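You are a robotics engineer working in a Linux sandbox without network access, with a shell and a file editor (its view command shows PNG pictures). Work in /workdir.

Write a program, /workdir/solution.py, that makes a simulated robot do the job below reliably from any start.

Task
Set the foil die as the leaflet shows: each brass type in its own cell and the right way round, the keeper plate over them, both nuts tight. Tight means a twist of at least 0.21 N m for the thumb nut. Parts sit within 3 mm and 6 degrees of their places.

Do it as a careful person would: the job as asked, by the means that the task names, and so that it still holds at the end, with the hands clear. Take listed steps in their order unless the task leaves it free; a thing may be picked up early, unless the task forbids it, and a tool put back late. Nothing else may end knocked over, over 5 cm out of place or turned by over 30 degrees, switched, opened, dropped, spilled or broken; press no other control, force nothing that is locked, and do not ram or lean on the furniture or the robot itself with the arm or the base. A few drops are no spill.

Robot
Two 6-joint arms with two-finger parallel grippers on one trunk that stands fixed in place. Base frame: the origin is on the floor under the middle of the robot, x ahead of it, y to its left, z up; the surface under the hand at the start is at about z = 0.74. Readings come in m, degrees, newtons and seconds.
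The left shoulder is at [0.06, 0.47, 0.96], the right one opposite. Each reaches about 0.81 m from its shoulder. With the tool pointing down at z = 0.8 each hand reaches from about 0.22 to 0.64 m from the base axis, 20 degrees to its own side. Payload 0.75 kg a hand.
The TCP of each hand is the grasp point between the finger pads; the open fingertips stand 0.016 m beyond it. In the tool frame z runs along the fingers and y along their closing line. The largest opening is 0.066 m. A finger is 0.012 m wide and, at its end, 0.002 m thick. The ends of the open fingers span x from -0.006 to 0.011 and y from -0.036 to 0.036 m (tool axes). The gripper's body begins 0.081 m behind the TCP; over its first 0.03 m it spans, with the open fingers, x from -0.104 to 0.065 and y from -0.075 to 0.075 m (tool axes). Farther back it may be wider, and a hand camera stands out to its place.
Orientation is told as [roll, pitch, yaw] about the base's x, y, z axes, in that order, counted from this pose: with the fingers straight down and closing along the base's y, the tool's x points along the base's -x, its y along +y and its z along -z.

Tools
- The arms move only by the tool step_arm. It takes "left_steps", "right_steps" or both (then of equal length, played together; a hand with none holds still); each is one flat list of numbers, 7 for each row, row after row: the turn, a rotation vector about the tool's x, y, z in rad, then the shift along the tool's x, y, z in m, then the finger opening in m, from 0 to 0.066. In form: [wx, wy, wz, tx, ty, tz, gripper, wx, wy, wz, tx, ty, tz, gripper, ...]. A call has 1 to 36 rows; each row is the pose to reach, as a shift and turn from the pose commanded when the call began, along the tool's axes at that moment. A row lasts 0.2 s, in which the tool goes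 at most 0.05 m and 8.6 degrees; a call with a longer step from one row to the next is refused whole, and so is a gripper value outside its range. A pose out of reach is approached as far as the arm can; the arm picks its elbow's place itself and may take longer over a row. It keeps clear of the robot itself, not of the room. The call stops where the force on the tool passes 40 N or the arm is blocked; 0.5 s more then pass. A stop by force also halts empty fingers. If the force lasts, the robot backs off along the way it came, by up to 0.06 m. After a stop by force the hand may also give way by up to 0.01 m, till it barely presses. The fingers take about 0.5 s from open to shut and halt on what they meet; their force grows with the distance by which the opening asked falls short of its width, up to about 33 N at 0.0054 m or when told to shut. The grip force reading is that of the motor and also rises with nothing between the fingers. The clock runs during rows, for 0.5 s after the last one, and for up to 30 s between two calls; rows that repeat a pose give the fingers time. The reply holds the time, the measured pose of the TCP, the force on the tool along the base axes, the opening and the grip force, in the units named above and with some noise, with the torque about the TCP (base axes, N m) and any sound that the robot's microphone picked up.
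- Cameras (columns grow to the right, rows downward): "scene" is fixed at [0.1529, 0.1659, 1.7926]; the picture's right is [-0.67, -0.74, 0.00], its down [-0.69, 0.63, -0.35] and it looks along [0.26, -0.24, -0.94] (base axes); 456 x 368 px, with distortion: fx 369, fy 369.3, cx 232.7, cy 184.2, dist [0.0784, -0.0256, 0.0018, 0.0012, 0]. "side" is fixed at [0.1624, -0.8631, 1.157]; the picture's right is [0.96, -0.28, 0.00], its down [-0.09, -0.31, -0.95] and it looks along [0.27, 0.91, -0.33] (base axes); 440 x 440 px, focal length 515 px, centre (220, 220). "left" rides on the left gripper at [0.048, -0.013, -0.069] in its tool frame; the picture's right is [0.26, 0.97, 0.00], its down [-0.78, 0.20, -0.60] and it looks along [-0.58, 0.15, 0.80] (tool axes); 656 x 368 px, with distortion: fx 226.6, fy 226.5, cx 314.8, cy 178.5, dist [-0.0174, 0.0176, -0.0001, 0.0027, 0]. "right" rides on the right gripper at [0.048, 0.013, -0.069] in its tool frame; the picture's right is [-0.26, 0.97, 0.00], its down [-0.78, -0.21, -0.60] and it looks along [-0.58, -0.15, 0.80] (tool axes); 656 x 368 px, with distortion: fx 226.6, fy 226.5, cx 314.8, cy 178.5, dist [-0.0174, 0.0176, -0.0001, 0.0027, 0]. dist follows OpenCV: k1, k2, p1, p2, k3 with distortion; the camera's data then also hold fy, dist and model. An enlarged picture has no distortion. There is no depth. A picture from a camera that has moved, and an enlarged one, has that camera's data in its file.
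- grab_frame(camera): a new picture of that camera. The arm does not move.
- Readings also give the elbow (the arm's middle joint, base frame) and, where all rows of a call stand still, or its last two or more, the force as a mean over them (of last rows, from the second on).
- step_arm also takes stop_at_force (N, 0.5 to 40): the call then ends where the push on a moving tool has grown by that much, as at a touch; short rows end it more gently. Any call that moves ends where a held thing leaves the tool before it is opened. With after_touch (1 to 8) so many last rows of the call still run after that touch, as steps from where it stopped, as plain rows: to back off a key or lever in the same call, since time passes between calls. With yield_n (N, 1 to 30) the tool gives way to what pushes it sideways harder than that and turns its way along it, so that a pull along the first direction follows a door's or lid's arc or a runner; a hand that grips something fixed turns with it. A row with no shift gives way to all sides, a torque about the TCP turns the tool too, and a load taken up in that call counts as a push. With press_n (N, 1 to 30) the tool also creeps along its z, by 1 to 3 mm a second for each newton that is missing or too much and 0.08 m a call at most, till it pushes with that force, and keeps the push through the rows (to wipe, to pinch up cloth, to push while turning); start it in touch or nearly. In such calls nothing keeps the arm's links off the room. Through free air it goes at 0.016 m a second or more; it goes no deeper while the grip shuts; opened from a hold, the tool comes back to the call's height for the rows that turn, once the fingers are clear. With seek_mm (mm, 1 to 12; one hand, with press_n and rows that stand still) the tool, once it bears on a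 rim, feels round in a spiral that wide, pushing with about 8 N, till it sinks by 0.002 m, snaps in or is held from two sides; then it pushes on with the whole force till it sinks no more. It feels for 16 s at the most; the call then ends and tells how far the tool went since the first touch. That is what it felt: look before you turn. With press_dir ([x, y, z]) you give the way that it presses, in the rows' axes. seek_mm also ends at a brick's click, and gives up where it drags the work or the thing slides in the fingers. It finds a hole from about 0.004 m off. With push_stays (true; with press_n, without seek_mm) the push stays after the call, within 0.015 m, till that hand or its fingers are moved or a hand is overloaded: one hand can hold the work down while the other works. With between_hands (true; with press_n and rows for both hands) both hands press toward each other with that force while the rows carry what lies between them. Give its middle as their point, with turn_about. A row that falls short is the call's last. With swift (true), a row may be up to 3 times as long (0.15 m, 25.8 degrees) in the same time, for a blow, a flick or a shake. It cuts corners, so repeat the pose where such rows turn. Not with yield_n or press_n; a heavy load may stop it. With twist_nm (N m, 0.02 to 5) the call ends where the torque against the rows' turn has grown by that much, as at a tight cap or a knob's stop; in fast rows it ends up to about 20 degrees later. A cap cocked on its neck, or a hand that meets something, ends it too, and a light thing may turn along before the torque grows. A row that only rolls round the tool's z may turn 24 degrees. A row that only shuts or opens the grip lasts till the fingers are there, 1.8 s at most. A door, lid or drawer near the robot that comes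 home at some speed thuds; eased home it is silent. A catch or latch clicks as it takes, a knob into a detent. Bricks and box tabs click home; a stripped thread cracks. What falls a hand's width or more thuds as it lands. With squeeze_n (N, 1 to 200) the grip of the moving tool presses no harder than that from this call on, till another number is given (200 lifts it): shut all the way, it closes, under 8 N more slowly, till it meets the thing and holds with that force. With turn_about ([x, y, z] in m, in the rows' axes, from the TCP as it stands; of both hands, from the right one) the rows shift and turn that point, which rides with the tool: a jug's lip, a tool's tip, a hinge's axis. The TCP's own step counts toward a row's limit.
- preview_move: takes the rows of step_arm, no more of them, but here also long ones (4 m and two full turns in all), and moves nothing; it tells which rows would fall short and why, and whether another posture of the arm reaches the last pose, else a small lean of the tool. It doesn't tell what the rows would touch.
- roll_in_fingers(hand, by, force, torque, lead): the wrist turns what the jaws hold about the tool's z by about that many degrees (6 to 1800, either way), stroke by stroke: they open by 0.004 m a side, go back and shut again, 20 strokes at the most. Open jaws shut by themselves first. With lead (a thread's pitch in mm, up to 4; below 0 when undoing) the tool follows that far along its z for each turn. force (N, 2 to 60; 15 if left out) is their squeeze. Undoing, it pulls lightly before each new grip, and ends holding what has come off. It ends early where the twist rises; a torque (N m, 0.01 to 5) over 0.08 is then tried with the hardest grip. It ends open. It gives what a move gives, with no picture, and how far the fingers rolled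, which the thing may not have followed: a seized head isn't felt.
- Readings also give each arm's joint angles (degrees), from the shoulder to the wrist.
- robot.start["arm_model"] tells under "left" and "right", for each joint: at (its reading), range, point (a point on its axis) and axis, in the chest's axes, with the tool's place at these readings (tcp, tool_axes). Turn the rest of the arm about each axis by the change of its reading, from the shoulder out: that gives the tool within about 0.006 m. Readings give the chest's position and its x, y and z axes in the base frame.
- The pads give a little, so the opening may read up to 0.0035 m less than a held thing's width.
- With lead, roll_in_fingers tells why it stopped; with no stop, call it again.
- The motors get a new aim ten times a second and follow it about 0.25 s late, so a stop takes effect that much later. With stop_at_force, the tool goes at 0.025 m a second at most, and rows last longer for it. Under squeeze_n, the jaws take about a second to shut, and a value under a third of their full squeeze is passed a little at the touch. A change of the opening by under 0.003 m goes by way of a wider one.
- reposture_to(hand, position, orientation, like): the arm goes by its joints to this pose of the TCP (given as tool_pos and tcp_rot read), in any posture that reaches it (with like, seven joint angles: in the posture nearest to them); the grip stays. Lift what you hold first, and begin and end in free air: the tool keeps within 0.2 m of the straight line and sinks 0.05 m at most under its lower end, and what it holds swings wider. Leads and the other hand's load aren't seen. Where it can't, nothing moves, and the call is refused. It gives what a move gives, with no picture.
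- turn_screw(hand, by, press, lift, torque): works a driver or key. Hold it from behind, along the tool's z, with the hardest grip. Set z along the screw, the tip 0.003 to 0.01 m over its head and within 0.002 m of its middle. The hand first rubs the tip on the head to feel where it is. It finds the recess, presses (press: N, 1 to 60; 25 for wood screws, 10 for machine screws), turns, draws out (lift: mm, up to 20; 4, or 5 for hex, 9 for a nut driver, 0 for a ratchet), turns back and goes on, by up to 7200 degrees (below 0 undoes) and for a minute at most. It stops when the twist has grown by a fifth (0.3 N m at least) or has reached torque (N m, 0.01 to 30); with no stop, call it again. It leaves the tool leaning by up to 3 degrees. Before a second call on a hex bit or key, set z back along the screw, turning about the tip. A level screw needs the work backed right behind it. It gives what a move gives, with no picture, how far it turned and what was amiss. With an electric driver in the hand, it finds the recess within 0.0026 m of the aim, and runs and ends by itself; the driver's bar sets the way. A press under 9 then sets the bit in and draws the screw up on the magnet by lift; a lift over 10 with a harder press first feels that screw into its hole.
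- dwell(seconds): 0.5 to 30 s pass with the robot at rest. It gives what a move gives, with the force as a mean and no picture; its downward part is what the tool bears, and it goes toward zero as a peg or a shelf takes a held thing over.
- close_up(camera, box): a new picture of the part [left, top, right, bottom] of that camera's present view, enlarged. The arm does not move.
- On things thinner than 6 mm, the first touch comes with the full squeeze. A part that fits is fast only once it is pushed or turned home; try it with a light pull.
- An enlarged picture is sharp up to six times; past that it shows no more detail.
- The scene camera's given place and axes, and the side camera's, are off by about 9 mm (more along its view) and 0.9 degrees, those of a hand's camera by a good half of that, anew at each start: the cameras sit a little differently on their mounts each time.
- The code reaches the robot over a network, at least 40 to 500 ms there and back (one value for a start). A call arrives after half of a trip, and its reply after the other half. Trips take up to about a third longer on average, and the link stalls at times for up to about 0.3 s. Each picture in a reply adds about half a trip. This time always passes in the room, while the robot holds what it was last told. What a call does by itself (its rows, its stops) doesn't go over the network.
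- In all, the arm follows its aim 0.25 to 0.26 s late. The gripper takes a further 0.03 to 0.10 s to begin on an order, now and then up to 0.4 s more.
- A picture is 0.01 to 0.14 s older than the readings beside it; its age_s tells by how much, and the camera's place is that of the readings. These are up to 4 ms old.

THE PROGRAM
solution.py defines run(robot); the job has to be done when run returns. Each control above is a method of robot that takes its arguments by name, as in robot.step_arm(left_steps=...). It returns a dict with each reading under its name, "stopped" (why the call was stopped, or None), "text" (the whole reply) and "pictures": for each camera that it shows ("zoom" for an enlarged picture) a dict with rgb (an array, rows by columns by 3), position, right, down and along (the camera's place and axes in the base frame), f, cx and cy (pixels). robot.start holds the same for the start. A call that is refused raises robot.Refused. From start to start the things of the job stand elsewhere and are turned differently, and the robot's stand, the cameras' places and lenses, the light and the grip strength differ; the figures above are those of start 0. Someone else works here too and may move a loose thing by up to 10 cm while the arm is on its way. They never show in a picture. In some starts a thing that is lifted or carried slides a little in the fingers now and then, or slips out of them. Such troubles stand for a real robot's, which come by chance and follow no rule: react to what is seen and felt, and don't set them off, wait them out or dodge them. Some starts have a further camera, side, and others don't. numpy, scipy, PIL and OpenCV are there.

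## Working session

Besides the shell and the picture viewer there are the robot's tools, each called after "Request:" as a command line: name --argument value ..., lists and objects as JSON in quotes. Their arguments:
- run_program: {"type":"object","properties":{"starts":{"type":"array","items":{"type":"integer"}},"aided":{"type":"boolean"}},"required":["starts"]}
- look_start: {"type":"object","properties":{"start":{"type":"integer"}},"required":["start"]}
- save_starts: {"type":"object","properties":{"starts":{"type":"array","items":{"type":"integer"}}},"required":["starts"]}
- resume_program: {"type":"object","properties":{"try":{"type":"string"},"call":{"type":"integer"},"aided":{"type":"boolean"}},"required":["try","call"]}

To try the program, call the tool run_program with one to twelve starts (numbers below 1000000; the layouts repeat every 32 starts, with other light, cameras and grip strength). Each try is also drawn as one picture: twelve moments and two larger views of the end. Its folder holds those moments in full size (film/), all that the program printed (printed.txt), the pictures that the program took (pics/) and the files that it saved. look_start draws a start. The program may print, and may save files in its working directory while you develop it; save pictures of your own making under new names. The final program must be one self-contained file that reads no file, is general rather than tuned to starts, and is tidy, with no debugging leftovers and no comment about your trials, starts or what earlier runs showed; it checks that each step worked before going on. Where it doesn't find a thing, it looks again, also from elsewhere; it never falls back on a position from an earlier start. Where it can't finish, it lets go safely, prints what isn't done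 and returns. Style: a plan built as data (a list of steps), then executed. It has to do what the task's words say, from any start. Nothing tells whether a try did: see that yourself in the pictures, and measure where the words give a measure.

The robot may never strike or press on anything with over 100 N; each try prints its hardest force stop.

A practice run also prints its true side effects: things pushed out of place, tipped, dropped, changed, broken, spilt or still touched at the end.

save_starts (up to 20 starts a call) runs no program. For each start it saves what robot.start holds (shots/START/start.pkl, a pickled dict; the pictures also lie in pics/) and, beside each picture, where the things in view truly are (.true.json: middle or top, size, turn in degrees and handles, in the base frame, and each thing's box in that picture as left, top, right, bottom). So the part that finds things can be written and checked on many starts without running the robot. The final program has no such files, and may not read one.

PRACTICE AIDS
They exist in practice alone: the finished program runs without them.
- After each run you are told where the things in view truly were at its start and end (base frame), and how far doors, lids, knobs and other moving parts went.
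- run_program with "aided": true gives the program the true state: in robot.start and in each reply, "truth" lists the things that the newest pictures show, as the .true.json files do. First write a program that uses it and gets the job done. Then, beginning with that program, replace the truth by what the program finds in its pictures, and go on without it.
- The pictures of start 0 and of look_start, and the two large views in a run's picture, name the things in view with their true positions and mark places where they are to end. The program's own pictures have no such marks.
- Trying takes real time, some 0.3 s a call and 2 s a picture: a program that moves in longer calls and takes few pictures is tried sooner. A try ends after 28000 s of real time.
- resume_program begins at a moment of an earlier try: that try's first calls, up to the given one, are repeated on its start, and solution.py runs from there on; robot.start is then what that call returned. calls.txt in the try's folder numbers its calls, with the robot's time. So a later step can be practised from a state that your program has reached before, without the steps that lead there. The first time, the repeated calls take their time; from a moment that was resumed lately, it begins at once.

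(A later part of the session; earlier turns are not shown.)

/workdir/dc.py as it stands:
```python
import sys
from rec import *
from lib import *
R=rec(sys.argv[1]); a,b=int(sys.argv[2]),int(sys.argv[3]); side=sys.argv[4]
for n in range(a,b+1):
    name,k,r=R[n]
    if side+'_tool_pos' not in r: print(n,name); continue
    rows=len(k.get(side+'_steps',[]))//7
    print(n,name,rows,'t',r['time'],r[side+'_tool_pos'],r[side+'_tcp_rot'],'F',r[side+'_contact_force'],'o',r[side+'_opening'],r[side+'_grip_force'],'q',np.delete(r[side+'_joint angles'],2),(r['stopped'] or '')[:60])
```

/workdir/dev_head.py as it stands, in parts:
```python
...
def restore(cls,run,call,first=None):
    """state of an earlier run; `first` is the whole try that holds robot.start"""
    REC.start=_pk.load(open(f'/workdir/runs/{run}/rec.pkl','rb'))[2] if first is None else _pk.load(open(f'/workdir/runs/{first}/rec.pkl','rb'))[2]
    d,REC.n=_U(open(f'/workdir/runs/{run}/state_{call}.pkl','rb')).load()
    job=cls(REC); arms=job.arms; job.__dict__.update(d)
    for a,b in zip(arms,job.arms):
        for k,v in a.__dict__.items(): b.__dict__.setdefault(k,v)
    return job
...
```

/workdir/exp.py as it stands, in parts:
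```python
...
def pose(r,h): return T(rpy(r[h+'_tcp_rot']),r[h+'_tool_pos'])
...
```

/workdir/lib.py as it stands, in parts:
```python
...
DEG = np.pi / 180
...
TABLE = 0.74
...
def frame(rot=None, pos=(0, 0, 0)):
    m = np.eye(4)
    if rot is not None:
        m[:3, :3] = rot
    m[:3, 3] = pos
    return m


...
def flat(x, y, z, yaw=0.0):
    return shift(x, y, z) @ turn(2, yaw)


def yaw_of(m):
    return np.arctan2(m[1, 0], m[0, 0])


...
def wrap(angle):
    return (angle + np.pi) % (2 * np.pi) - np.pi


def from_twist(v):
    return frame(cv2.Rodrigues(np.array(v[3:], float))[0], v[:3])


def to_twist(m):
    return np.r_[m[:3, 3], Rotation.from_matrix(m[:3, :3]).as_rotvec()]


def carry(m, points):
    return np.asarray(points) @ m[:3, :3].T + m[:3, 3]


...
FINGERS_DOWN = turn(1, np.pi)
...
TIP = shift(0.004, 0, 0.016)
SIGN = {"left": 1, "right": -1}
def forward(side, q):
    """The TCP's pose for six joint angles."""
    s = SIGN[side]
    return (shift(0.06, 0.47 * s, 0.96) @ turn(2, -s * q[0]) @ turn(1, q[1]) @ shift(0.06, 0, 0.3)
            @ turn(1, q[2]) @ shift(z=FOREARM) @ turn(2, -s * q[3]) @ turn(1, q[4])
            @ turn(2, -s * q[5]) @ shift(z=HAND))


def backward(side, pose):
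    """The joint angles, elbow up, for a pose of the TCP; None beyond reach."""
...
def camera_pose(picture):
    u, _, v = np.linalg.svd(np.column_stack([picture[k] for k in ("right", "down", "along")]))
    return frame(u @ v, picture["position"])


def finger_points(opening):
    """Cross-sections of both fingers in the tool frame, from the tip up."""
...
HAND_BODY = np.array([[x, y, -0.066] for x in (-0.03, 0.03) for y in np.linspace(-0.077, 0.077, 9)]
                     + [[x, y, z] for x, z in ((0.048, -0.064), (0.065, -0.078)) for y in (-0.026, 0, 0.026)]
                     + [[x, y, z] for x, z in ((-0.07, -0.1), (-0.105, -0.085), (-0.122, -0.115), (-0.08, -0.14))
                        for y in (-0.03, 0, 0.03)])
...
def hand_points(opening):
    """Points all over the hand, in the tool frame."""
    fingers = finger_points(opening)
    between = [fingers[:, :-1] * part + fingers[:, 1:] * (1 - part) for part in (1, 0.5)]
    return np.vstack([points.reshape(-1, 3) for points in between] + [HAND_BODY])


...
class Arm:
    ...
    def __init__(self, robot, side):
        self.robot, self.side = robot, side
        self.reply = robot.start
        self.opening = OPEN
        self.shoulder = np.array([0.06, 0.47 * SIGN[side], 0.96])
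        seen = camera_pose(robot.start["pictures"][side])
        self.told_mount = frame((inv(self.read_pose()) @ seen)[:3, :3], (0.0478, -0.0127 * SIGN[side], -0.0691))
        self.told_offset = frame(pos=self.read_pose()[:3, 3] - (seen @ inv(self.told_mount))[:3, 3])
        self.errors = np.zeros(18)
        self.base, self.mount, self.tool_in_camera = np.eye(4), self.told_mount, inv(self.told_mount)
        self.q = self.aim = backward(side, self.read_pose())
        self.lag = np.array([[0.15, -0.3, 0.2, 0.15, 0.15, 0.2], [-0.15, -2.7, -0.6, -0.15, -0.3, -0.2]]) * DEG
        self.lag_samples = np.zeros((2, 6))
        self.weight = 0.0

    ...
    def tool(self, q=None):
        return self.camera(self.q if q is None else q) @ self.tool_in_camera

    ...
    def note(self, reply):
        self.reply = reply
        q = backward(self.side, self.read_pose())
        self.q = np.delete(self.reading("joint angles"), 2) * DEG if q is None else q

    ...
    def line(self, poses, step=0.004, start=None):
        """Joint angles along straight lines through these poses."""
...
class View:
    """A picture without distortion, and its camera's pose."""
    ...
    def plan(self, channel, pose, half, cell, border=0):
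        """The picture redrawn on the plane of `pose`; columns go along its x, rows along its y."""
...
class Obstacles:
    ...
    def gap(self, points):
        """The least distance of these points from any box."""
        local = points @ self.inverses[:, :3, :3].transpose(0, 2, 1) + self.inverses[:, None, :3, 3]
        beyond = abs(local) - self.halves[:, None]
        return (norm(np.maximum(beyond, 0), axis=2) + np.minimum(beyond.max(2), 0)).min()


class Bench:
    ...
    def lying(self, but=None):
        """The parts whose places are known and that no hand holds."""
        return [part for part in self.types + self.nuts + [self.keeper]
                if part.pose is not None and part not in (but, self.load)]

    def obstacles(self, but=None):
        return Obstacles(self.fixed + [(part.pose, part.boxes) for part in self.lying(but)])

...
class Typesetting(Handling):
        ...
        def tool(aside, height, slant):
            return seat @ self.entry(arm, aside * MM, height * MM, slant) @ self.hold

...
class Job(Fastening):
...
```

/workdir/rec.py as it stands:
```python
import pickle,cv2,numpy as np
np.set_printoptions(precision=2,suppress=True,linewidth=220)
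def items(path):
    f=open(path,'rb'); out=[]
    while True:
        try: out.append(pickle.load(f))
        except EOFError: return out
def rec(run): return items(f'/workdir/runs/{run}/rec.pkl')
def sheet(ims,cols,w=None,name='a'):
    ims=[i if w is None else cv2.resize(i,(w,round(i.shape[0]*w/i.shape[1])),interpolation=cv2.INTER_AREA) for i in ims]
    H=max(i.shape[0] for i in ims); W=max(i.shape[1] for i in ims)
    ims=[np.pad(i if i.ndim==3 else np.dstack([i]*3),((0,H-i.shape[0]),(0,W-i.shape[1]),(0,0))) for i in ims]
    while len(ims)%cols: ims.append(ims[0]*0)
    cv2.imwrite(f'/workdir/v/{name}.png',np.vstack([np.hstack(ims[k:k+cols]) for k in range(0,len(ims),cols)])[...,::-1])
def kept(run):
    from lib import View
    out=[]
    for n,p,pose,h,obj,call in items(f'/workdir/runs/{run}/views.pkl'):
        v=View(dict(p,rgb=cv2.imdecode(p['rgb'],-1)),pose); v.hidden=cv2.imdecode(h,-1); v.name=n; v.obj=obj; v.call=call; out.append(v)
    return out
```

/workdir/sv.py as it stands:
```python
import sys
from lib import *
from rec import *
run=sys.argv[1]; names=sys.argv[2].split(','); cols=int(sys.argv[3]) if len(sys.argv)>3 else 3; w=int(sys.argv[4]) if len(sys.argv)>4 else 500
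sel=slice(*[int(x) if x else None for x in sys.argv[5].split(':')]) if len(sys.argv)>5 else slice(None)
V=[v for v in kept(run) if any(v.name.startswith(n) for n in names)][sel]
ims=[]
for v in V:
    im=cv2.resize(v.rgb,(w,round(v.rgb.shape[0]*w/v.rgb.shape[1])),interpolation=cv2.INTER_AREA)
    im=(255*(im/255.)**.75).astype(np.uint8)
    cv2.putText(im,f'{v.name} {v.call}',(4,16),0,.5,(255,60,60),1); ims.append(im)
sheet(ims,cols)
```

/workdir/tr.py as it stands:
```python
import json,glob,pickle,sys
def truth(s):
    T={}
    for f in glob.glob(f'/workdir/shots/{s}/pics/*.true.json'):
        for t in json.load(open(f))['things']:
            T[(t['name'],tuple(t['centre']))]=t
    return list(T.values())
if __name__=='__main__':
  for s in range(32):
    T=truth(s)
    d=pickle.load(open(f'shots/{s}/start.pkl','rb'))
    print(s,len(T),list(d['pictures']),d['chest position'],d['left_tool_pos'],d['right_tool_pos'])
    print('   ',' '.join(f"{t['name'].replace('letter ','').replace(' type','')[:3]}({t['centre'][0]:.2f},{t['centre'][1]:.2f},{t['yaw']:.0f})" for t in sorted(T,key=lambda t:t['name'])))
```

View /workdir/v/a.png

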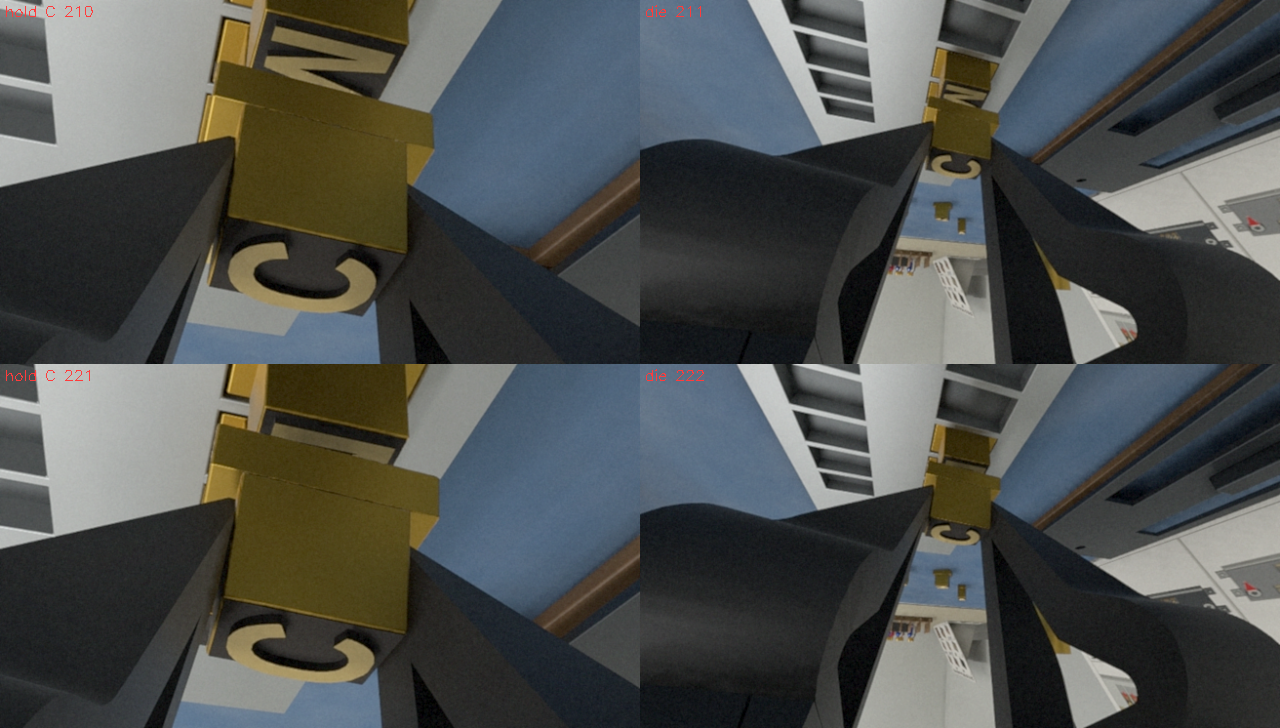

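```bash
cd /workdir && cat > nf.py <<'E'
import sys
from rec import *
from lib import *
N=items(f'runs/{sys.argv[1]}/notes.pkl'); a,b=int(sys.argv[2]),int(sys.argv[3])
for n in N:
    if n[1]=='follow' and a<=n[0]<=b:
        c,_,side,before,last,aim,heading,q,hold,free,op,ro,L=n
        e=(forward(side,q)@TIP-forward(side,last)@TIP)[:3,3]*1000
        print(c,side[0],'n',L,'h',hold,int(free),'move',((last-before)/DEG).round(1),'lead',((aim-last)/DEG).round(1),'err',((q-last)/DEG).round(1),e.round(1))
E
python3 nf.py 024_start99 185 212;  python3 dc.py 024_start99 196 206 left
```

```text
185 r n 6 h 0 1 move [-0.   3.7  1.7 -0.2 -5.7  1.2] lead [ 0.  -0.4 -0.  -0.4 -0.2  0.2] err [-0.   0.  -0.6  0.1  0.2  0.1] [0.7 2.4 2.4]
186 r n 4 h 4 0 move [ 0.   0.8  0.6 -0.2 -1.   0.1] lead [ 0.  -0.4 -0.  -0.4 -0.2  0.1] err [ 0.  -0.4 -0.4 -0.1  0.3 -0.1] [1.  2.2 5.5]
188 r n 7 h 2 1 move [ 0.  -3.6 -1.1  0.3  4.5 -1. ] lead [ 0.  -3.1 -0.9  0.4  0.2 -0.1] err [-0.   0.2 -0.6  0.2  0.1  0. ] [0.4 2.  0.5]
190 r n 43 h 2 1 move [ -91.1  -70.5   75.7   16.5  -18.9 -146.5] lead [-0.1 -1.4 -0.   0.3 -0.2 -0.1] err [ 0.1  0.1 -0.1  0.1 -0.2 -0.1] [1.1 0.1 0.1]
191 l n 28 h 2 1 move [ 86.3  51.7 -41.1 -14.5 -22.1  45.3] lead [ 0.1 -0.3 -0.8 -0.1 -0.1  0.3] err [ 0.1  0.  -0.2  0.2  0.4  0. ] [-1.4 -0.5  0.3]
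194 l n 11 h 4 1 move [-1.3  3.2  5.9 -1.9 -9.4  1.1] lead [ 0.  -0.3 -0.1 -0.2 -0.2  0.2] err [ 0.1 -0.1 -0.   0.3  0.1 -0.1] [-1.2 -0.8  0.6]
195 l n 1 h 4 1 move [-0.1  0.1  0.  -0.3 -0.1  0.1] lead [-0.  -0.3 -0.1 -0.2 -0.2  0.3] err [-0.  -0.   0.1  0.1  0.  -0.2] [-0.1  0.8 -0.5]
197 l n 7 h 2 1 move [ 0.1 -5.9 -0.7  2.1  6.5 -2.3] lead [ 0.  -2.4 -0.7  0.2  0.2 -0.1] err [-0.   0.4 -0.2 -0.1 -0.1  0.1] [ 0.5 -0.2 -2.7]
198 l n 23 h 2 1 move [-22.7  19.4 -36.1  34.2  17.5 -82. ] lead [-0.  -0.4 -0.7  0.2  0.2 -0.1] err [ 0.1  0.1 -0.  -0.1  0.3  0. ] [-1.7  0.1 -1.8]
201 l n 7 h 3 1 move [ 0.2  2.9 -0.3 -0.  -2.5 -0.3] lead [ 0.1 -0.4 -0.1  0.2 -0.2 -0.1] err [ 0.  -1.5  0.2  0.3 -0.  -0. ] [ 2.4 -3.3 16.4]
202 l n 2 h 4 1 move [-0.   1.5 -0.2 -0.3  0.   0. ] lead [ 0.  -0.2 -0.7 -0.3  0.1  0.3] err [ 0.1 -1.3 -0.2  0.2 -0.1  0.7] [ 3.4 -4.3 16.3]
203 l n 2 h 4 1 move [-0.1  1.3  0.2 -0.2  0.1 -0.7] lead [-0.   0.1 -0.1 -0.3  0.1 -0.1] err [-0.  -1.3 -0.1  0.6 -0.3  0.2] [ 3.8 -4.5 16.2]
204 l n 2 h 4 1 move [ 0.   1.3  0.1 -0.6  0.3 -0.2] lead [ 0.   0.3 -0.1 -0.5  0.1 -0.2] err [-0.  -1.3 -0.2  0.5 -0.2 -0. ] [ 3.9 -4.6 16.3]
205 l n 12 h 4 0 move [ 0.   1.9  0.3 -0.3 -0.4 -0.3] lead [ 0.   0.6 -0.1 -0.6 -0.2 -0.2] err [ 0.1 -1.8 -0.2  0.4 -0.6  0.2] [ 6.  -6.5 22.3]
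206 l n 28 h 4 0 move [-0.1  1.1  2.1  0.  -0.5 -1. ] lead [ 0.   0.6 -0.1 -0.2 -0.  -0.2] err [ 0.  -1.4 -1.2  0.9 -0.6  0.6] [ 8.9 -9.6 24.7]
207 l n 19 h 4 0 move [  1.    9.3 -16.1  -8.8  15.8   8.9] lead [ 0.1  0.6 -0.6 -0.6  0.2  0.3] err [-0.  -2.1 -0.5  0.6 -0.7  0.4] [ 8.  -8.8 28.3]
208 l n 4 h 4 1 move [ 0.  -1.1 -0.7 -1.2  4.9  1. ] lead [ 0.  -3.2 -0.6 -0.6  0.2  0.3] err [ 0.  -0.2  0.1 -0.4 -0.  -0.1] [0.8 0.4 1.9]
209 l n 7 h 2 1 move [ -1.   -7.5  16.8   7.4 -15.3  -8.3] lead [-0.  -3.  -0.1  0.2 -0.2 -0.2] err [ 0.1  0.1  0.1 -0.4 -0.1  0.1] [-0.9  0.2 -2.6]
212 l n 6 h 3 1 move [ 0.1  2.1  1.4  1.2 -4.4 -2.4] lead [ 0.1  0.6 -0.1  0.3 -0.1 -0.2] err [ 0.1 -1.  -0.7  0.6  0.3  0.3] [ 2.8 -5.9 16.1]
196 step_arm 3 t 449.8 [0.3216, 0.0106, 0.7693] [-1.2, -22.3, -46.7] F [0.8, -0.3, 0.2] o 0.021 32.8 q [ 62.1  38.6  94.1 -10.6  25.9  23.7] 
197 step_arm 10 t 452.4 [0.3216, 0.0098, 0.8165] [-1.2, -22.2, -46.7] F [4.0, -7.4, -1.5] o 0.021 32.6 q [62.1 33.1 93.2 -8.6 32.3 21.6] 
198 step_arm 26 t 458.3 [0.5051, 0.0177, 0.8202] [3.3, -29.6, -87.7] F [8.0, -5.8, -1.3] o 0.021 32.9 q [ 39.5  52.6  57.2  25.4  50.  -60.4] 
199 close_up
200 close_up
201 step_arm 11 t 461.3 [0.5092, 0.0141, 0.8091] [4.7, -30.3, -87.7] F [2.1, -0.8, 7.7] o 0.021 32.7 q [ 39.7  53.9  57.1  25.8  47.2 -60.8] 
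202 step_arm 7 t 463.3 [0.5101, 0.0131, 0.809] [4.6, -30.4, -87.1] F [5.2, -4.5, 7.9] o 0.021 32.7 q [ 39.8  54.2  56.7  25.6  47.2 -60.1] 
203 step_arm 7 t 465.2 [0.5105, 0.013, 0.8089] [4.6, -30.7, -87.2] F [0.6, 1.2, 8.1] o 0.021 33.4 q [ 39.7  54.2  56.7  26.   47.1 -60.5] 
204 step_arm 7 t 467.3 [0.5106, 0.0129, 0.809] [4.8, -30.6, -87.6] F [-3.9, 3.5, 8.0] o 0.021 32.8 q [ 39.7  54.2  56.7  25.8  47.1 -60.7] 
205 step_arm 16 t 471.1 [0.5126, 0.0112, 0.8084] [5.5, -31.1, -87.6] F [0.0, 1.1, 20.5] o 0.0213 32.9 q [ 39.7  54.3  56.8  26.1  46.  -60.9] 
206 step_arm 32 t 478.1 [0.5127, 0.0111, 0.8082] [5.5, -31.8, -87.1] F [9.7, -6.7, 21.1] o 0.0213 33.2 q [ 39.7  54.   57.7  27.   44.9 -61.3] 
```

```bash
cd /workdir && python3 dc.py 024_start100 326 333 right;python3 dc.py 024_start100 347 352 right; python3 nf.py 024_start100 326 352; python3 - <<'E'
from rec import *
from lib import *
import glob
D=[]
for s in range(98,106):
    R=rec(f'024_start{s}')
    for name,k,r in R[1:]:
        for side in SIGN:
            if side+'_steps' in k and not r['stopped']:
                D.append((s,r[side+'_joint angles'][3],norm(r[side+'_contact_force'][:2]),r[side+'_contact_force'][2]))
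D=np.array(D)
for lo in range(20,100,5):
    m=(D[:,1]>=lo)&(D[:,1]<lo+5)
    if m.any(): print(lo,m.sum(),np.percentile(D[m,2],[50,90,99,100]))
E
python3 sv.py 024_start101 'refind keeper' 2 640 :2
```

```text
326 step_arm 36 t 782.6 [0.6282, -0.2329, 0.8371] [2.5, -15.9, -45.6] F [1.3, 0.6, 2.0] o 0.0364 0.2 q [ 27.3  60.5  34.6 -14.7  78.1  74.6] 
327 step_arm 7 t 784.6 [0.6221, -0.2118, 0.8171] [2.6, -16.2, -47.6] F [23.4, 14.0, -2.1] o 0.0364 0.1 q [ 29.5  64.5  30.6 -15.4  79.   78.8] 
328 close_up
329 step_arm 13 t 788.2 [0.6331, -0.2046, 0.806] [6.0, -17.0, -48.6] F [-22.2, -12.9, 3.8] o 0.0364 0.1 q [ 29.6  66.2  29.7 -15.7  75.   80.1] 
330 step_arm 9 t 790.6 [0.6317, -0.2059, 0.8016] [5.5, -17.0, -48.3] F [-23.3, -13.6, 4.6] o 0.0364 0.2 q [ 29.6  66.3  30.2 -15.9  74.8  80. ] 
331 step_arm 8 t 793.0 [0.6326, -0.2073, 0.8016] [5.4, -17.4, -48.7] F [14.1, 7.4, 0.0] o 0.0364 0.0 q [ 29.6  66.5  30.  -16.3  75.   80.5] stopped in row 8 (right hand): the force on the tool passed 
332 reposture_to 0 t 793.9 [0.6323, -0.208, 0.8024] [5.3, -17.5, -48.7] F [17.2, 10.0, -1.3] o 0.0364 0.0 q [ 29.6  66.4  30.  -16.5  75.2  80.5] 
333 step_arm 3 t 795.1 [0.6313, -0.2085, 0.7998] [4.9, -17.4, -48.6] F [19.6, 11.4, -2.4] o 0.0364 0.0 q [ 29.6  66.5  30.3 -16.5  75.1  80.5] 
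347 step_arm 36 t 818.4 [0.6257, -0.2329, 0.8385] [2.1, -16.4, -45.2] F [-20.1, -10.9, -1.4] o 0.0364 0.0 q [ 27.6  59.7  36.1 -15.3  77.7  74.8] 
348 step_arm 7 t 820.4 [0.6222, -0.2108, 0.8256] [3.2, -16.5, -47.8] F [17.8, 10.5, -1.9] o 0.0364 0.0 q [ 29.6  63.4  31.3 -15.6  78.9  79.1] 
349 close_up
350 step_arm 15 t 824.4 [0.6292, -0.2087, 0.7917] [4.5, -17.3, -48.2] F [-8.2, -5.2, 1.4] o 0.0364 0.0 q [ 29.6  66.7  31.4 -16.4  74.3  80.5] 
351 step_arm 7 t 826.0 [0.6291, -0.2078, 0.794] [4.6, -17.0, -48.2] F [11.4, 6.6, 1.2] o 0.0364 0.0 q [ 29.6  66.7  30.9 -16.1  74.7  80.3] stopped in row 6 (right hand): the force on the tool passed 
352 reposture_to 0 t 826.9 [0.6288, -0.2077, 0.797] [4.6, -16.9, -48.3] F [-14.2, -8.1, -1.9] o 0.0364 0.1 q [ 29.6  66.4  30.9 -16.   75.   80.3] 
327 r n 40 h 2 1 move [  53.8   82.3 -101.4  -17.3   25.4  105.8] lead [ 0.3 -1.   0.1 -0.6 -0.1  0.5] err [-0.   0.7  0.2  0.1 -0.2 -0.1] [-1.5 -1.1 -9. ]
329 r n 8 h 4 1 move [ 0.1  4.1 -0.2 -0.6 -4.3  1.3] lead [ 0.3 -1.2  0.1 -0.6 -0.1  0.5] err [ 0.  -2.3 -0.9  0.2  0.5  0. ] [ 7.9  5.8 30.1]
330 r n 4 h 4 1 move [-0.   2.3  0.9 -0.2 -0.5 -0. ] lead [ 0.1 -1.   0.3 -0.7 -0.2  0.1] err [ 0.  -2.3 -0.1  0.1  0.1 -0.1] [ 6.4  4.4 25.7]
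331 r n 3 h 4 1 move [-0.   2.3  0.1 -0.1 -0.1  0.1] lead [ 0.1 -0.7  0.1 -0.7 -0.   0.5] err [ 0.  -2.  -0.7 -0.3  0.5  0.3] [ 7.3  2.9 25.7]
334 r n 5 h 2 1 move [ 0.  -1.8 -4.1  0.2  5.8 -1.3] lead [ 0.1 -4.4  0.1  0.1 -0.  -0.3] err [-0.  -1.9  0.6  0.  -0.4  0.1] [ 2.9  1.7 17.3]
336 r n 41 h 2 1 move [ -54.2  -81.8  105.2   18.5  -26.5 -106.9] lead [-0.1 -1.7  0.4  0.1 -0.2 -0.3] err [ 0.  -0.2  0.3 -0.3 -0.2 -0.1] [-1.3 -0.3 -0.7]
348 r n 40 h 2 1 move [  54.1   82.6 -101.1  -17.5   24.9  106.6] lead [ 0.3 -0.7 -0.1 -0.7  0.   0.5] err [ 0.1 -0.3  0.7 -0.2 -0.2  0.3] [-1.2 -0.  -0.5]
350 r n 10 h 4 1 move [-0.1  5.1 -0.6 -0.4 -4.5  1.1] lead [ 0.1 -0.7  0.3 -0.7 -0.2  0.5] err [ 0.1 -1.7  0.6 -0.5 -0.2  0.3] [ 3.9  1.5 15.9]
351 r n 2 h 4 1 move [-0.1  1.7 -0.6  0.5  0.2 -0.3] lead [-0.1 -0.4 -0.3  0.2  0.1 -0.3] err [ 0.1 -1.8  0.2 -0.1  0.2  0.1] [ 3.7  2.4 18.2]
20 3 [11.12 20.33 22.41 22.64]
25 22 [15.31 29.05 32.34 33.02]
30 40 [10.27 20.87 27.16 27.27]
35 69 [12.7  22.92 24.78 25.79]
40 80 [12.58 20.59 22.32 22.45]
45 78 [11.59 20.24 22.28 24.59]
50 115 [ 7.64 17.35 24.09 26.23]
55 210 [ 7.39 19.1  26.82 27.41]
60 158 [ 7.35 19.37 25.31 26.62]
65 82 [ 6.49 14.26 21.01 22.56]
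70 85 [ 4.16 14.31 19.77 20.25]
75 133 [ 4.5   9.51 17.04 18.32]
80 132 [ 4.33 10.23 16.11 17.19]
85 123 [ 2.92  8.46 12.88 16.78]
90 92 [ 2.94  6.57 11.17 11.22]
95 61 [ 2.6   5.85 11.87 12.31]
```

View /workdir/v/a.png

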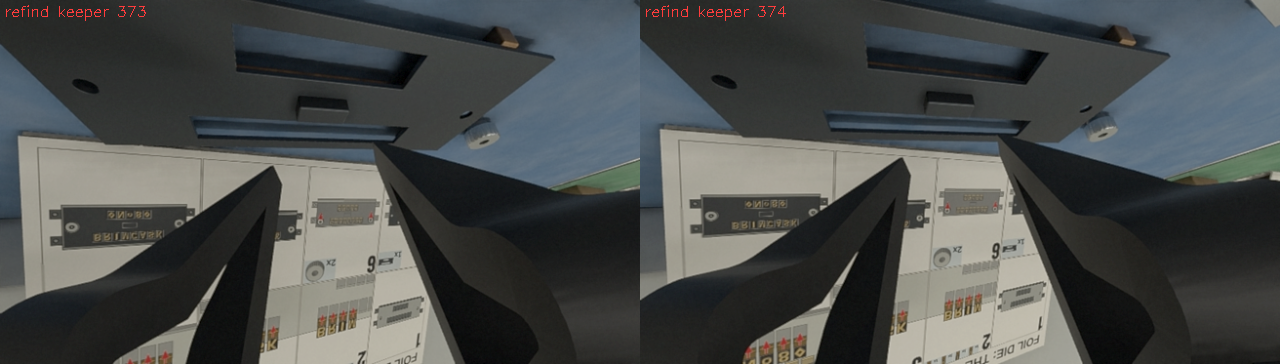

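```bash
cd /workdir && python3 - <<'E'
from rec import *
from lib import *
V=[v for v in kept('024_start100') if v.name in('refind 8','recover')]
ims=[cv2.resize(v.rgb,(640,round(640*v.rgb.shape[0]/v.rgb.shape[1]))) for v in V[1:3]]
ims.append(cv2.resize(cv2.imread('runs/024_start100/film/10_788s.png')[...,::-1],(640,516)))
import glob
print(sorted(glob.glob('runs/024_start100/pics/*'))[-20:])
ims.append(cv2.resize(cv2.imread('runs/024_start100/film/10_788s.png')[40:220,120:340,::-1],(640,516),interpolation=cv2.INTER_CUBIC))
sheet(ims,2)
E
```

```text
['runs/024_start100/pics/423_zoom.json', 'runs/024_start100/pics/423_zoom.png', 'runs/024_start100/pics/424_zoom.json', 'runs/024_start100/pics/424_zoom.png', 'runs/024_start100/pics/425_zoom.json', 'runs/024_start100/pics/425_zoom.png', 'runs/024_start100/pics/426_zoom.json', 'runs/024_start100/pics/426_zoom.png', 'runs/024_start100/pics/427_zoom.json', 'runs/024_start100/pics/427_zoom.png', 'runs/024_start100/pics/428_zoom.json', 'runs/024_start100/pics/428_zoom.png', 'runs/024_start100/pics/429_zoom.json', 'runs/024_start100/pics/429_zoom.png', 'runs/024_start100/pics/430_zoom.json', 'runs/024_start100/pics/430_zoom.png', 'runs/024_start100/pics/431_zoom.json', 'runs/024_start100/pics/431_zoom.png', 'runs/024_start100/pics/432_zoom.json', 'runs/024_start100/pics/432_zoom.png']
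```

View /workdir/v/a.png

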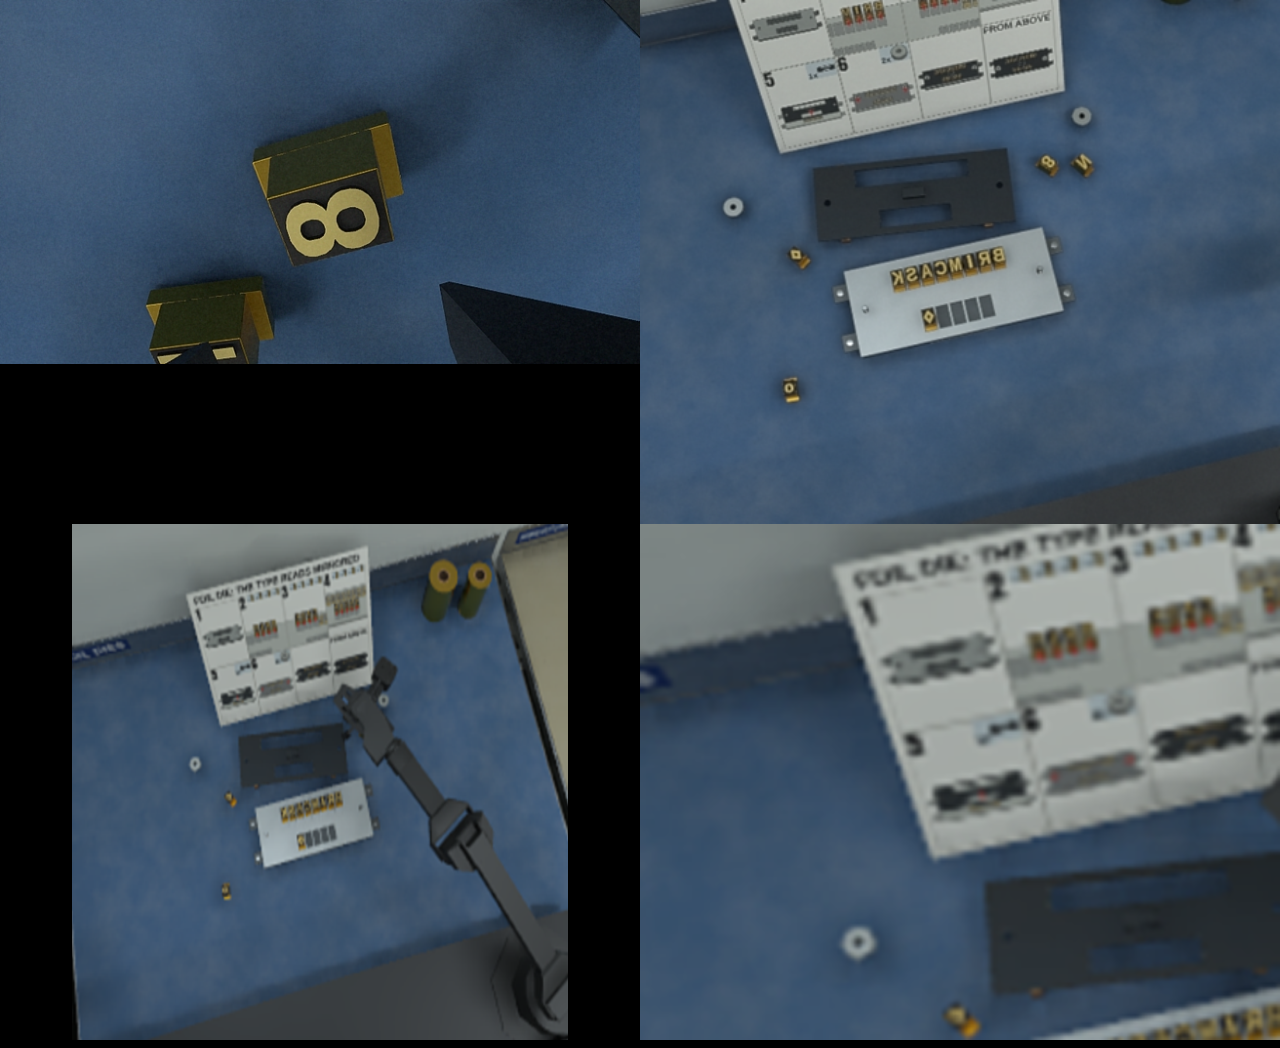

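```bash
cd /workdir && cat > m12.py <<'E'
from rec import *
from lib import *
from tr import truth
import pickle
ims=[]
for s in range(32):
    d=pickle.load(open(f'shots/{s}/start.pkl','rb')); p=d['pictures']['scene']
    import json
    J=json.load(open(f'shots/{s}/pics/'+[f for f in __import__('os').listdir(f'shots/{s}/pics') if f.endswith('scene.json')][0]))
    K=np.array([[p['f'],0,p['cx']],[0,p.get('fy',p['f']),p['cy']],[0,0,1]])
    rgb=cv2.undistort(p['rgb'],K,np.array(p.get('dist',J.get('dist',[0]*5)),float))
    v=View(dict(p,rgb=rgb),camera_pose(p))
    T=truth(s); k=[t for t in T if 'keeper' in t['name']]
    if not k: continue
    k=k[0]['centre']
    pl=np.dstack([v.plan(c,flat(0.72,0,TABLE),(0.16,0.45),0.003) for c in ('red','grey','blue')]).clip(0,255).astype(np.uint8)
    pl=np.ascontiguousarray(pl)
    x=int((k[0]+0.072-0.56)/0.003); cv2.line(pl,(x,int((k[1]-0.33+.45)/.003)),(x,int((k[1]+0.33+.45)/.003)),(255,0,0),1)
    cv2.putText(pl,str(s),(2,14),0,.5,(255,255,0),1)
    ims.append(pl)
sheet(ims,11)
E
python3 m12.py
```

```text
(no output)
```

View /workdir/v/a.png

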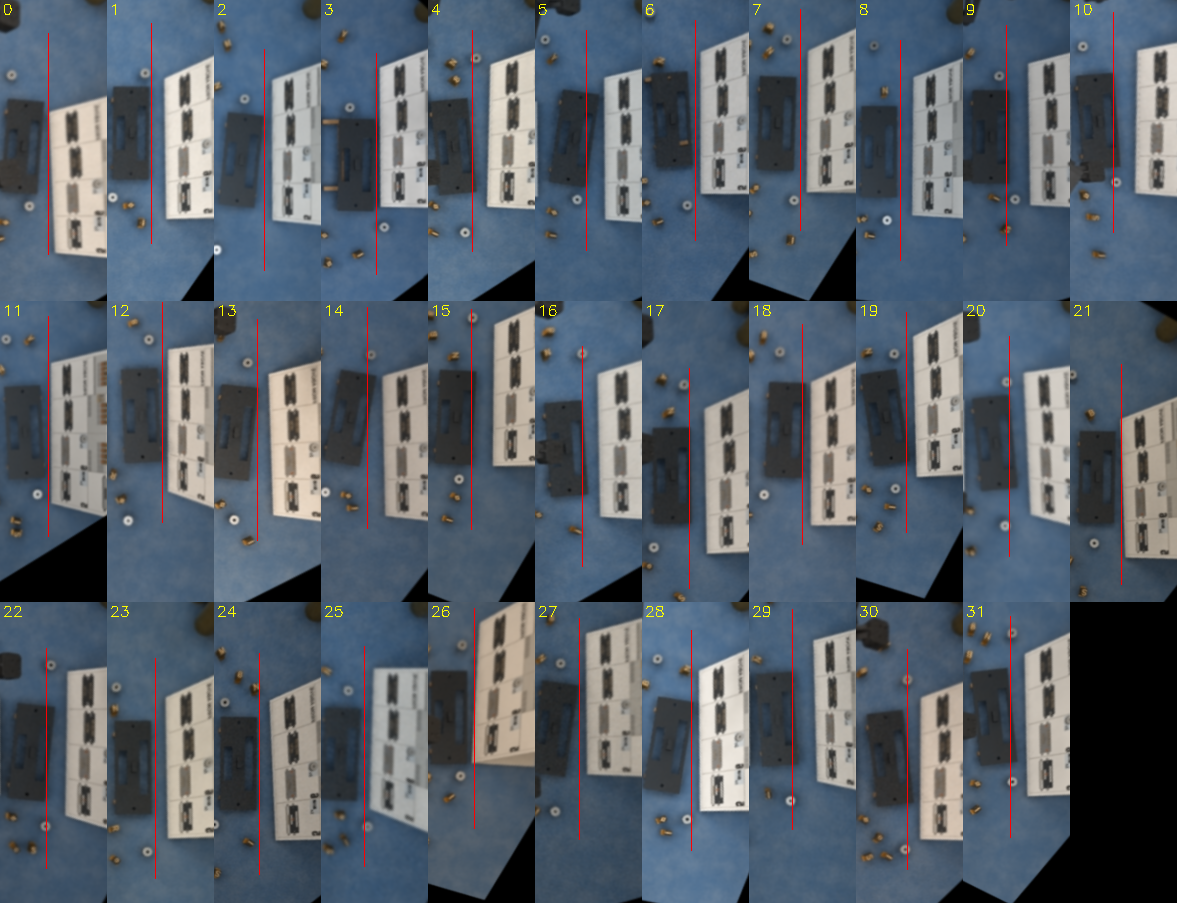

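```bash
cd /workdir && cat > st.py <<'E'
import pickle,lib,numpy as np
from rec import *
class FakeRobot: pass
def state(run,call,first=None):
    r=FakeRobot(); r.start=pickle.load(open(f'/workdir/runs/{first or run}/rec.pkl','rb'))[2]
    class U(pickle.Unpickler):
        def persistent_load(s,p): return r if p=='robot' else getattr(lib,p[4:])
    d,n=U(open(f'/workdir/runs/{run}/state_{call}.pkl','rb')).load()
    j=lib.Job(r); arms=j.arms; j.__dict__.update(d)
    for a,b in zip(arms,j.arms):
        for k,v in a.__dict__.items(): b.__dict__.setdefault(k,v)
    return j
def mmdeg(m): return (lib.to_twist(m)*np.repeat([1000,1/lib.DEG],3)).round(1)
lib.mmdeg=mmdeg; lib.dbg=print; lib.keep=lambda *a:None; lib.note=lambda *a:None
E
python3 - <<'E'
from st import *
from lib import *
j=state('024_start100',325); a=j.arms[1]; R=rec('024_start100')
print(R[0][2]['arm_model']['right'])
print(R[329][2]['text'][:900])
for p in j.lying():
    if not p.done: print(p.name,p.pose[:3,3]*1000,yaw_of(p.pose)/DEG)
print(j.die[:3,3])
for n in (327,329,330,350):
    a.note(R[n][2]); T=a.tool(); f=carry(T,finger_points(0.036)[:,0].mean(1))
    print(n,f*1000, carry(T,HAND_BODY).max(0), j.obstacles().gap(carry(T,hand_points(0.036))))
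E
```

```text
{'at': [23.49, 15.05, 0.0, 79.79, 0.0, 85.87, 23.35], 'range': [[-175.0, 175.0], [-104.0, 70.0], [0.0, 0.0], [2.0, 178.0], [-175.0, 175.0], [-105.0, 126.0], [-175.0, 175.0]], 'point': [[0.06, -0.47, -0.0481], [0.06, -0.47, 0.0], [0.06, -0.47, 0.0], [0.1842, -0.416, 0.2742], [0.367, -0.3366, 0.2574], [0.4584, -0.2969, 0.2489], [0.4572, -0.2974, 0.1442]], 'axis': [[0.0, 0.0, 1.0], [-0.3986, 0.9171, 0.0], [0.0, 0.0, 0.0], [-0.3986, 0.9171, 0.0], [0.9139, 0.3972, -0.0844], [-0.3986, 0.9171, 0.0], [-0.0114, -0.0049, -0.9999]], 'slides': [False, False, False, False, False, False, False], 'tcp': [0.4562, -0.2979, 0.0492], 'tool_axes': [[-0.9999, -0.0016, 0.0106], [-0.0017, 1.0, -0.0049], [-0.0106, -0.0049, -0.9999]]}
time: 788.2
left_tool_pos: [0.3144, 0.5857, 0.9534]
left_tcp_rot: [-0.6, -12.2, 3.2]
left_contact_force: [0.9, 0.6, -0.5]
left_torque: [0.0, -0.04, 0.0]
left_opening: 0.0303
left_grip_force: 0.1
left_joint angles: [-28.6, -17.8, 0.0, 130.4, 6.8, 56.9, -28.7]
left_elbow: [0.0289, 0.453, 1.264]
right_tool_pos: [0.6331, -0.2046, 0.806]
right_tcp_rot: [6.0, -17.0, -48.6]
right_contact_force: [-22.2, -12.9, 3.8]
right_torque: [0.09, -0.25, 0.05]
right_opening: 0.0364
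right_grip_force: 0.1
right_joint angles: [29.6, 66.2, 0.0, 29.7, -15.7, 75.0, 80.1]
right_elbow: [0.32, -0.323, 1.027]
right joints allow a turn about the tool's z of: [90.0, -250.0]
chest position: [-0.0, 0.0, 0.9601]
chest axes: [[1.0, 0.0, 0.0], [0.0, 1.0, 0.0], [0.0, 0.0, 1.0]]
8 [ 604.23 -229.01  739.8 ] -138.70580394601177
o [378.43 184.22 740.04] 176.38964800444472
N [ 592.64 -277.7   739.82] -146.7608308586089
diamond [554.94 141.22 739.95] 36.76198151588811
nut [644.33 214.29 740.26] -9.784231121735401e-05
nut [ 661.69 -294.17  740.2 ] 1.7605602722389378e-05
keeper [603.33 -34.35 761.39] -7.350780539752587
[ 0.46 -0.06  0.76]
327 [[ 616.67 -217.6   794.81]
 [ 588.46 -242.46  795.22]] [ 0.69 -0.15  0.97] 0.028389110332023976
329 [[ 628.92 -210.68  784.03]
 [ 600.63 -235.39  782.34]] [ 0.69 -0.14  0.96] 0.014905621501334652
330 [[ 627.32 -212.05  779.57]
 [ 599.08 -236.83  778.18]] [ 0.69 -0.14  0.95] 0.010782956315605224
350 [[ 624.56 -215.23  769.48]
 [ 596.21 -239.92  768.74]] [ 0.69 -0.14  0.94] 0.003141977615188624
```

```bash
cd /workdir && cat > tq.py <<'E'
import sys
from rec import *
from lib import *
def jac(side,q):
    T=forward(side,q); J=[]
    for e in np.eye(6):
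        U=forward(side,q+1e-5*e); J.append(np.r_[(U[:3,3]-T[:3,3]),Rotation.from_matrix(U[:3,:3]@T[:3,:3].T).as_rotvec()]*1e5)
    return np.array(J).T
def pose_of(r,side): return frame(Rotation.from_euler('xyz',r[side+'_tcp_rot'],degrees=True).as_matrix(),r[side+'_tool_pos'])@FINGERS_DOWN
def chain(run):
    R=rec(run); P={s:pose_of(R[0][2],s) for s in SIGN}; out=[]
    for n,(name,k,r) in enumerate(R):
        for side in SIGN:
            if name=='reposture_to' and k['hand']==side:
                P[side]=frame(Rotation.from_euler('xyz',k['orientation'],degrees=True).as_matrix(),k['position'])@FINGERS_DOWN
            elif side+'_steps' in k:
                row=k[side+'_steps'][-7:]; P[side]=P[side]@from_twist(np.r_[row[3:6],row[:3]])
                if r['stopped']: P[side]=pose_of(r,side)
            else: continue
            q=backward(side,pose_of(r,side)); a=backward(side,P[side])
            if q is None or a is None: continue
            tau=jac(side,q).T@np.r_[r[side+'_contact_force'],r[side+'_torque']]
            out.append((n,side,q,a,tau,r))
    return out
if __name__=='__main__':
    a,b=int(sys.argv[2]),int(sys.argv[3])
    for n,side,q,aim,tau,r in chain(sys.argv[1]):
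        if a<=n<=b: print(n,side[0],'q',(q/DEG).round(1),'q-aim',(wrap(q-aim)/DEG).round(1),'tau',tau.round(1),'STOP' if r['stopped'] else '')
E
python3 tq.py 024_start100 308 353
```

```text
308 l q [-28.7 -17.8 130.9   7.1  56.3 -28.9] q-aim [-0.1  0.7  0.7  0.  -0.6 -0.4] tau [ 0.1  0.3 -0.6 -0.  -0.7 -0.1] 
309 r q [ 27.3  60.8  33.9 -14.8  78.8  74.7] q-aim [-0.3  1.6 -1.   0.5  0.7 -0.4] tau [-0.1 -0.1  1.3  0.1  1.7  0. ] 
310 r q [ 29.5  63.9  30.2 -15.2  79.3  78.8] q-aim [-0.1  3.1 -0.8  0.6  0.4 -0.3] tau [ 1.2 -2.  -4.   0.  -3.9  0. ] 
312 r q [ 29.5  63.3  30.5 -15.4  79.   79. ] q-aim [-0.1  1.9  0.5  0.3 -0.3  0. ] tau [-0.9  3.1  3.9  0.1  3.1 -0. ] 
313 r q [ 29.5  62.1  21.3 -14.9  87.4  77.2] q-aim [-0.1  1.5 -1.6  0.7  1.1 -0.4] tau [-0.7  1.3  3.3  0.1  4.2  0. ] 
314 r q [-20.8 -13.4 124.8   0.8  56.1 -20.3] q-aim [ 0.4  2.2 -0.1 -0.3 -0.   0.7] tau [ 0.4  0.2 -2.8  0.3 -1.6  0. ] 
315 r q [-24.3 -18.8 132.2   1.8  53.7 -26.8] q-aim [ 0.2  1.3  0.2 -0.2 -0.3  0.6] tau [ 0.2 -0.5 -2.1  0.1 -0.8 -0. ] 
326 r q [ 27.3  60.4  34.8 -14.7  78.   74.7] q-aim [-0.3  1.3 -0.3  0.7  0.  -0.5] tau [ 0.  -1.3 -0.8 -0.  -0.2 -0. ] 
327 r q [ 29.5  64.3  30.9 -15.5  78.9  79. ] q-aim [-0.1  3.4  0.1  0.3 -0.1 -0.2] tau [ 1.8 -2.3 -5.   0.  -5.1 -0. ] 
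329 r q [ 29.6  66.2  29.7 -15.8  75.1  80.2] q-aim [-0.   0.5 -1.   0.5  0.6 -0.1] tau [-1.5  1.3  4.1 -0.2  4.7  0. ] 
330 r q [ 29.6  66.2  30.5 -15.9  74.7  80.1] q-aim [-0.   0.4 -0.4  0.4  0.2 -0.2] tau [-1.5  1.1  4.3 -0.2  4.9 -0. ] 
331 r q [ 29.6  66.5  29.9 -16.4  75.1  80.5] q-aim [0. 0. 0. 0. 0. 0.] tau [ 0.5 -2.3 -3.3 -0.1 -2.9 -0. ] STOP
332 r q [ 29.6  66.2  30.2 -16.5  75.1  80.6] q-aim [-0.1  2.3  0.1  0.2  0.1 -0.1] tau [ 1.1 -2.1 -3.8  0.1 -3.6  0. ] 
333 r q [ 29.6  66.5  30.1 -16.5  75.3  80.5] q-aim [-0.1  2.8 -0.3  0.3  0.4 -0.2] tau [ 1.3 -1.9 -4.   0.1 -4.1  0. ] 
334 r q [ 29.6  62.9  26.6 -16.3  80.7  79.3] q-aim [-0.1  0.7  0.4  0.3 -0.2  0. ] tau [-1.   1.4  3.1  0.   3.5 -0. ] 
335 r q [-21.6 -14.8 126.4   1.2  55.6 -22. ] q-aim [ 0.3  1.7 -0.3 -0.2  0.3  0.4] tau [-0.1  0.  -2.9 -0.  -1.8 -0. ] 
336 r q [-24.6 -19.2 132.2   2.   54.  -27.7] q-aim [-0.   0.8  0.2  0.  -0.1 -0.2] tau [-0.4  0.  -1.7 -0.2 -1.  -0. ] 
347 r q [ 27.6  59.6  36.2 -15.4  77.6  74.9] q-aim [-0.   0.3  1.1  0.1 -0.3 -0.1] tau [-1.3  3.4  5.3  0.2  4.3 -0. ] 
348 r q [ 29.6  63.1  31.7 -15.7  78.7  79.2] q-aim [ 0.   2.   0.6  0.1 -0.2  0.2] tau [ 1.2 -1.3 -3.6 -0.  -3.8 -0. ] 
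350 r q [ 29.7  66.6  31.5 -16.5  74.2  80.6] q-aim [ 0.   0.6  0.5 -0.2 -0.1  0.3] tau [-0.8  0.6  1.7 -0.1  1.8 -0. ] 
351 r q [ 29.6  66.5  31.1 -16.1  74.6  80.4] q-aim [0. 0. 0. 0. 0. 0.] tau [ 0.7 -2.7 -3.2 -0.1 -2.4 -0. ] STOP
352 r q [ 29.6  66.3  31.1 -16.   75.   80.4] q-aim [-0.1  1.9 -0.   0.3  0.4 -0.1] tau [-0.8  3.6  4.1  0.2  3.   0. ] 
353 r q [ 29.6  66.3  30.2 -16.   75.7  80.2] q-aim [-0.   2.2 -0.8  0.2  0.7 -0.3] tau [ 0.8 -2.  -3.1 -0.2 -2.8 -0. ] 
```

```bash
cd /workdir && for s in 98 99 100 101 102 103 104 105; do echo $s; grep -A0 '^misfit' runs/024_start$s/log.txt | sed 's/.*\] \[/[/' | cut -c1-150; done; python3 - <<'E'
from tq import *
for s in range(98,106):
    C=chain(f'024_start{s}')
    for side in SIGN:
        q=np.array([c[2] for c in C if c[1]==side])/DEG
        print(s,side,'max q2',q[:,1].max().round(1),'min q3',q[:,2].min().round(1))
E
```

```text
98
[ 11.99 -15.22  -0.34   0.27   0.56  -0.48   0.86  -0.46  -0.12  -3.58   0.05   0.06   8.27  -1.37  -2.68  -0.3    0.11   0.01]
--
[  4.73 -12.31  -0.26   0.23   0.15  -0.21  -0.37   0.05   0.02   0.39  -0.7   -1.51  -2.34   4.22  -1.04  -0.23  -0.45  -0.38]
99
[-25.34  11.72  -0.65   0.13   0.77   0.16  -0.28  -0.59  -0.32  -1.03   1.01  -2.25  -1.07   1.36   4.66  -0.17  -0.24  -0.06]
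--
[-12.57 -10.92  -0.62   0.34   0.08  -0.07  -0.12   0.04   0.07   3.06   0.25  -1.31   2.11   2.11  -0.15  -0.34  -0.34  -0.34]
100
[-11.19  -4.15  -0.03   0.12  -0.08  -0.31   0.55   0.18  -0.06  -1.54   0.89  -1.91   5.28   1.54  -6.31   0.59  -0.18  -0.09]
--
[-8.98 -6.92  0.43 -0.06  0.56 -0.53 -0.95 -0.25 -0.12  3.25  3.79 -0.77  3.26 -0.97  4.03  0.31  0.02 -0.05]
101
[ 0.21  0.61  0.38 -0.33  0.66  0.23 -0.4  -0.3  -0.36  3.32 -2.28 -4.27  0.53  1.71 -6.13  0.26 -0.19  0.03]
--
[-4.71 -0.31 -1.72  0.22  0.44 -0.42 -0.75 -0.21 -0.35  0.41 -0.33 -1.75 -0.07 -4.78  0.98  0.17 -0.02 -0.1 ]
102
[  1.45 -17.06   1.06   0.03   1.03   0.35  -0.62  -0.6   -0.41   1.81  -1.15   3.95   3.27  -0.16   9.41   0.08  -0.18  -0.34]
--
[  7.16 -18.32   0.48   0.08   0.22  -0.19  -0.33  -0.41   0.48   1.53  -1.31   0.12   1.11   1.78   2.83  -0.47   0.07   0.05]
103
[ 3.83  5.85 -2.   -0.15  0.87  0.37 -0.67 -0.63 -0.55  1.93 -1.56 -0.82  2.48 -0.04 -2.35 -0.06  0.22  0.18]
--
[23.56  2.79  0.11  0.16  0.03 -0.13 -0.23 -0.02  0.16  1.95  1.41 -1.35 -2.46  3.53 -7.52  0.06  0.03 -0.02]
104
[-22.65   2.6    0.54   0.16   0.16  -0.55   0.99   0.06  -0.12  -3.38  -0.54  -2.24  -3.36   2.    11.65   0.03  -0.26  -0.05]
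--
[-32.58   5.28  -0.96   0.13   0.42  -0.07  -0.13  -0.11  -0.36  -1.18  -0.71   2.83  -2.95  -1.81  -6.65   0.34  -0.21   0.  ]
105
[-17.27   4.72  -0.27   0.17   0.05  -0.5    0.89   0.23  -0.14  -4.87  -1.36   1.17   1.44  -3.4    2.91  -0.36   0.2    0.08]
--
[-9.99 10.06 -0.47 -0.15  0.36  0.27  0.48 -0.05 -0.34 -2.27  0.5  -3.59  5.64  2.84 -0.32  0.15 -0.04 -0.25]
98 left max q2 62.7 min q3 40.5
98 right max q2 64.9 min q3 30.3
99 left max q2 62.8 min q3 29.9
99 right max q2 65.4 min q3 32.4
100 left max q2 64.3 min q3 32.5
100 right max q2 67.4 min q3 21.3
101 left max q2 67.4 min q3 29.0
101 right max q2 65.6 min q3 31.9
102 left max q2 65.2 min q3 28.4
102 right max q2 68.6 min q3 31.9
103 left max q2 63.9 min q3 31.7
103 right max q2 68.1 min q3 28.5
104 left max q2 64.1 min q3 29.3
104 right max q2 64.4 min q3 28.6
105 left max q2 65.2 min q3 33.7
105 right max q2 67.8 min q3 33.6
```

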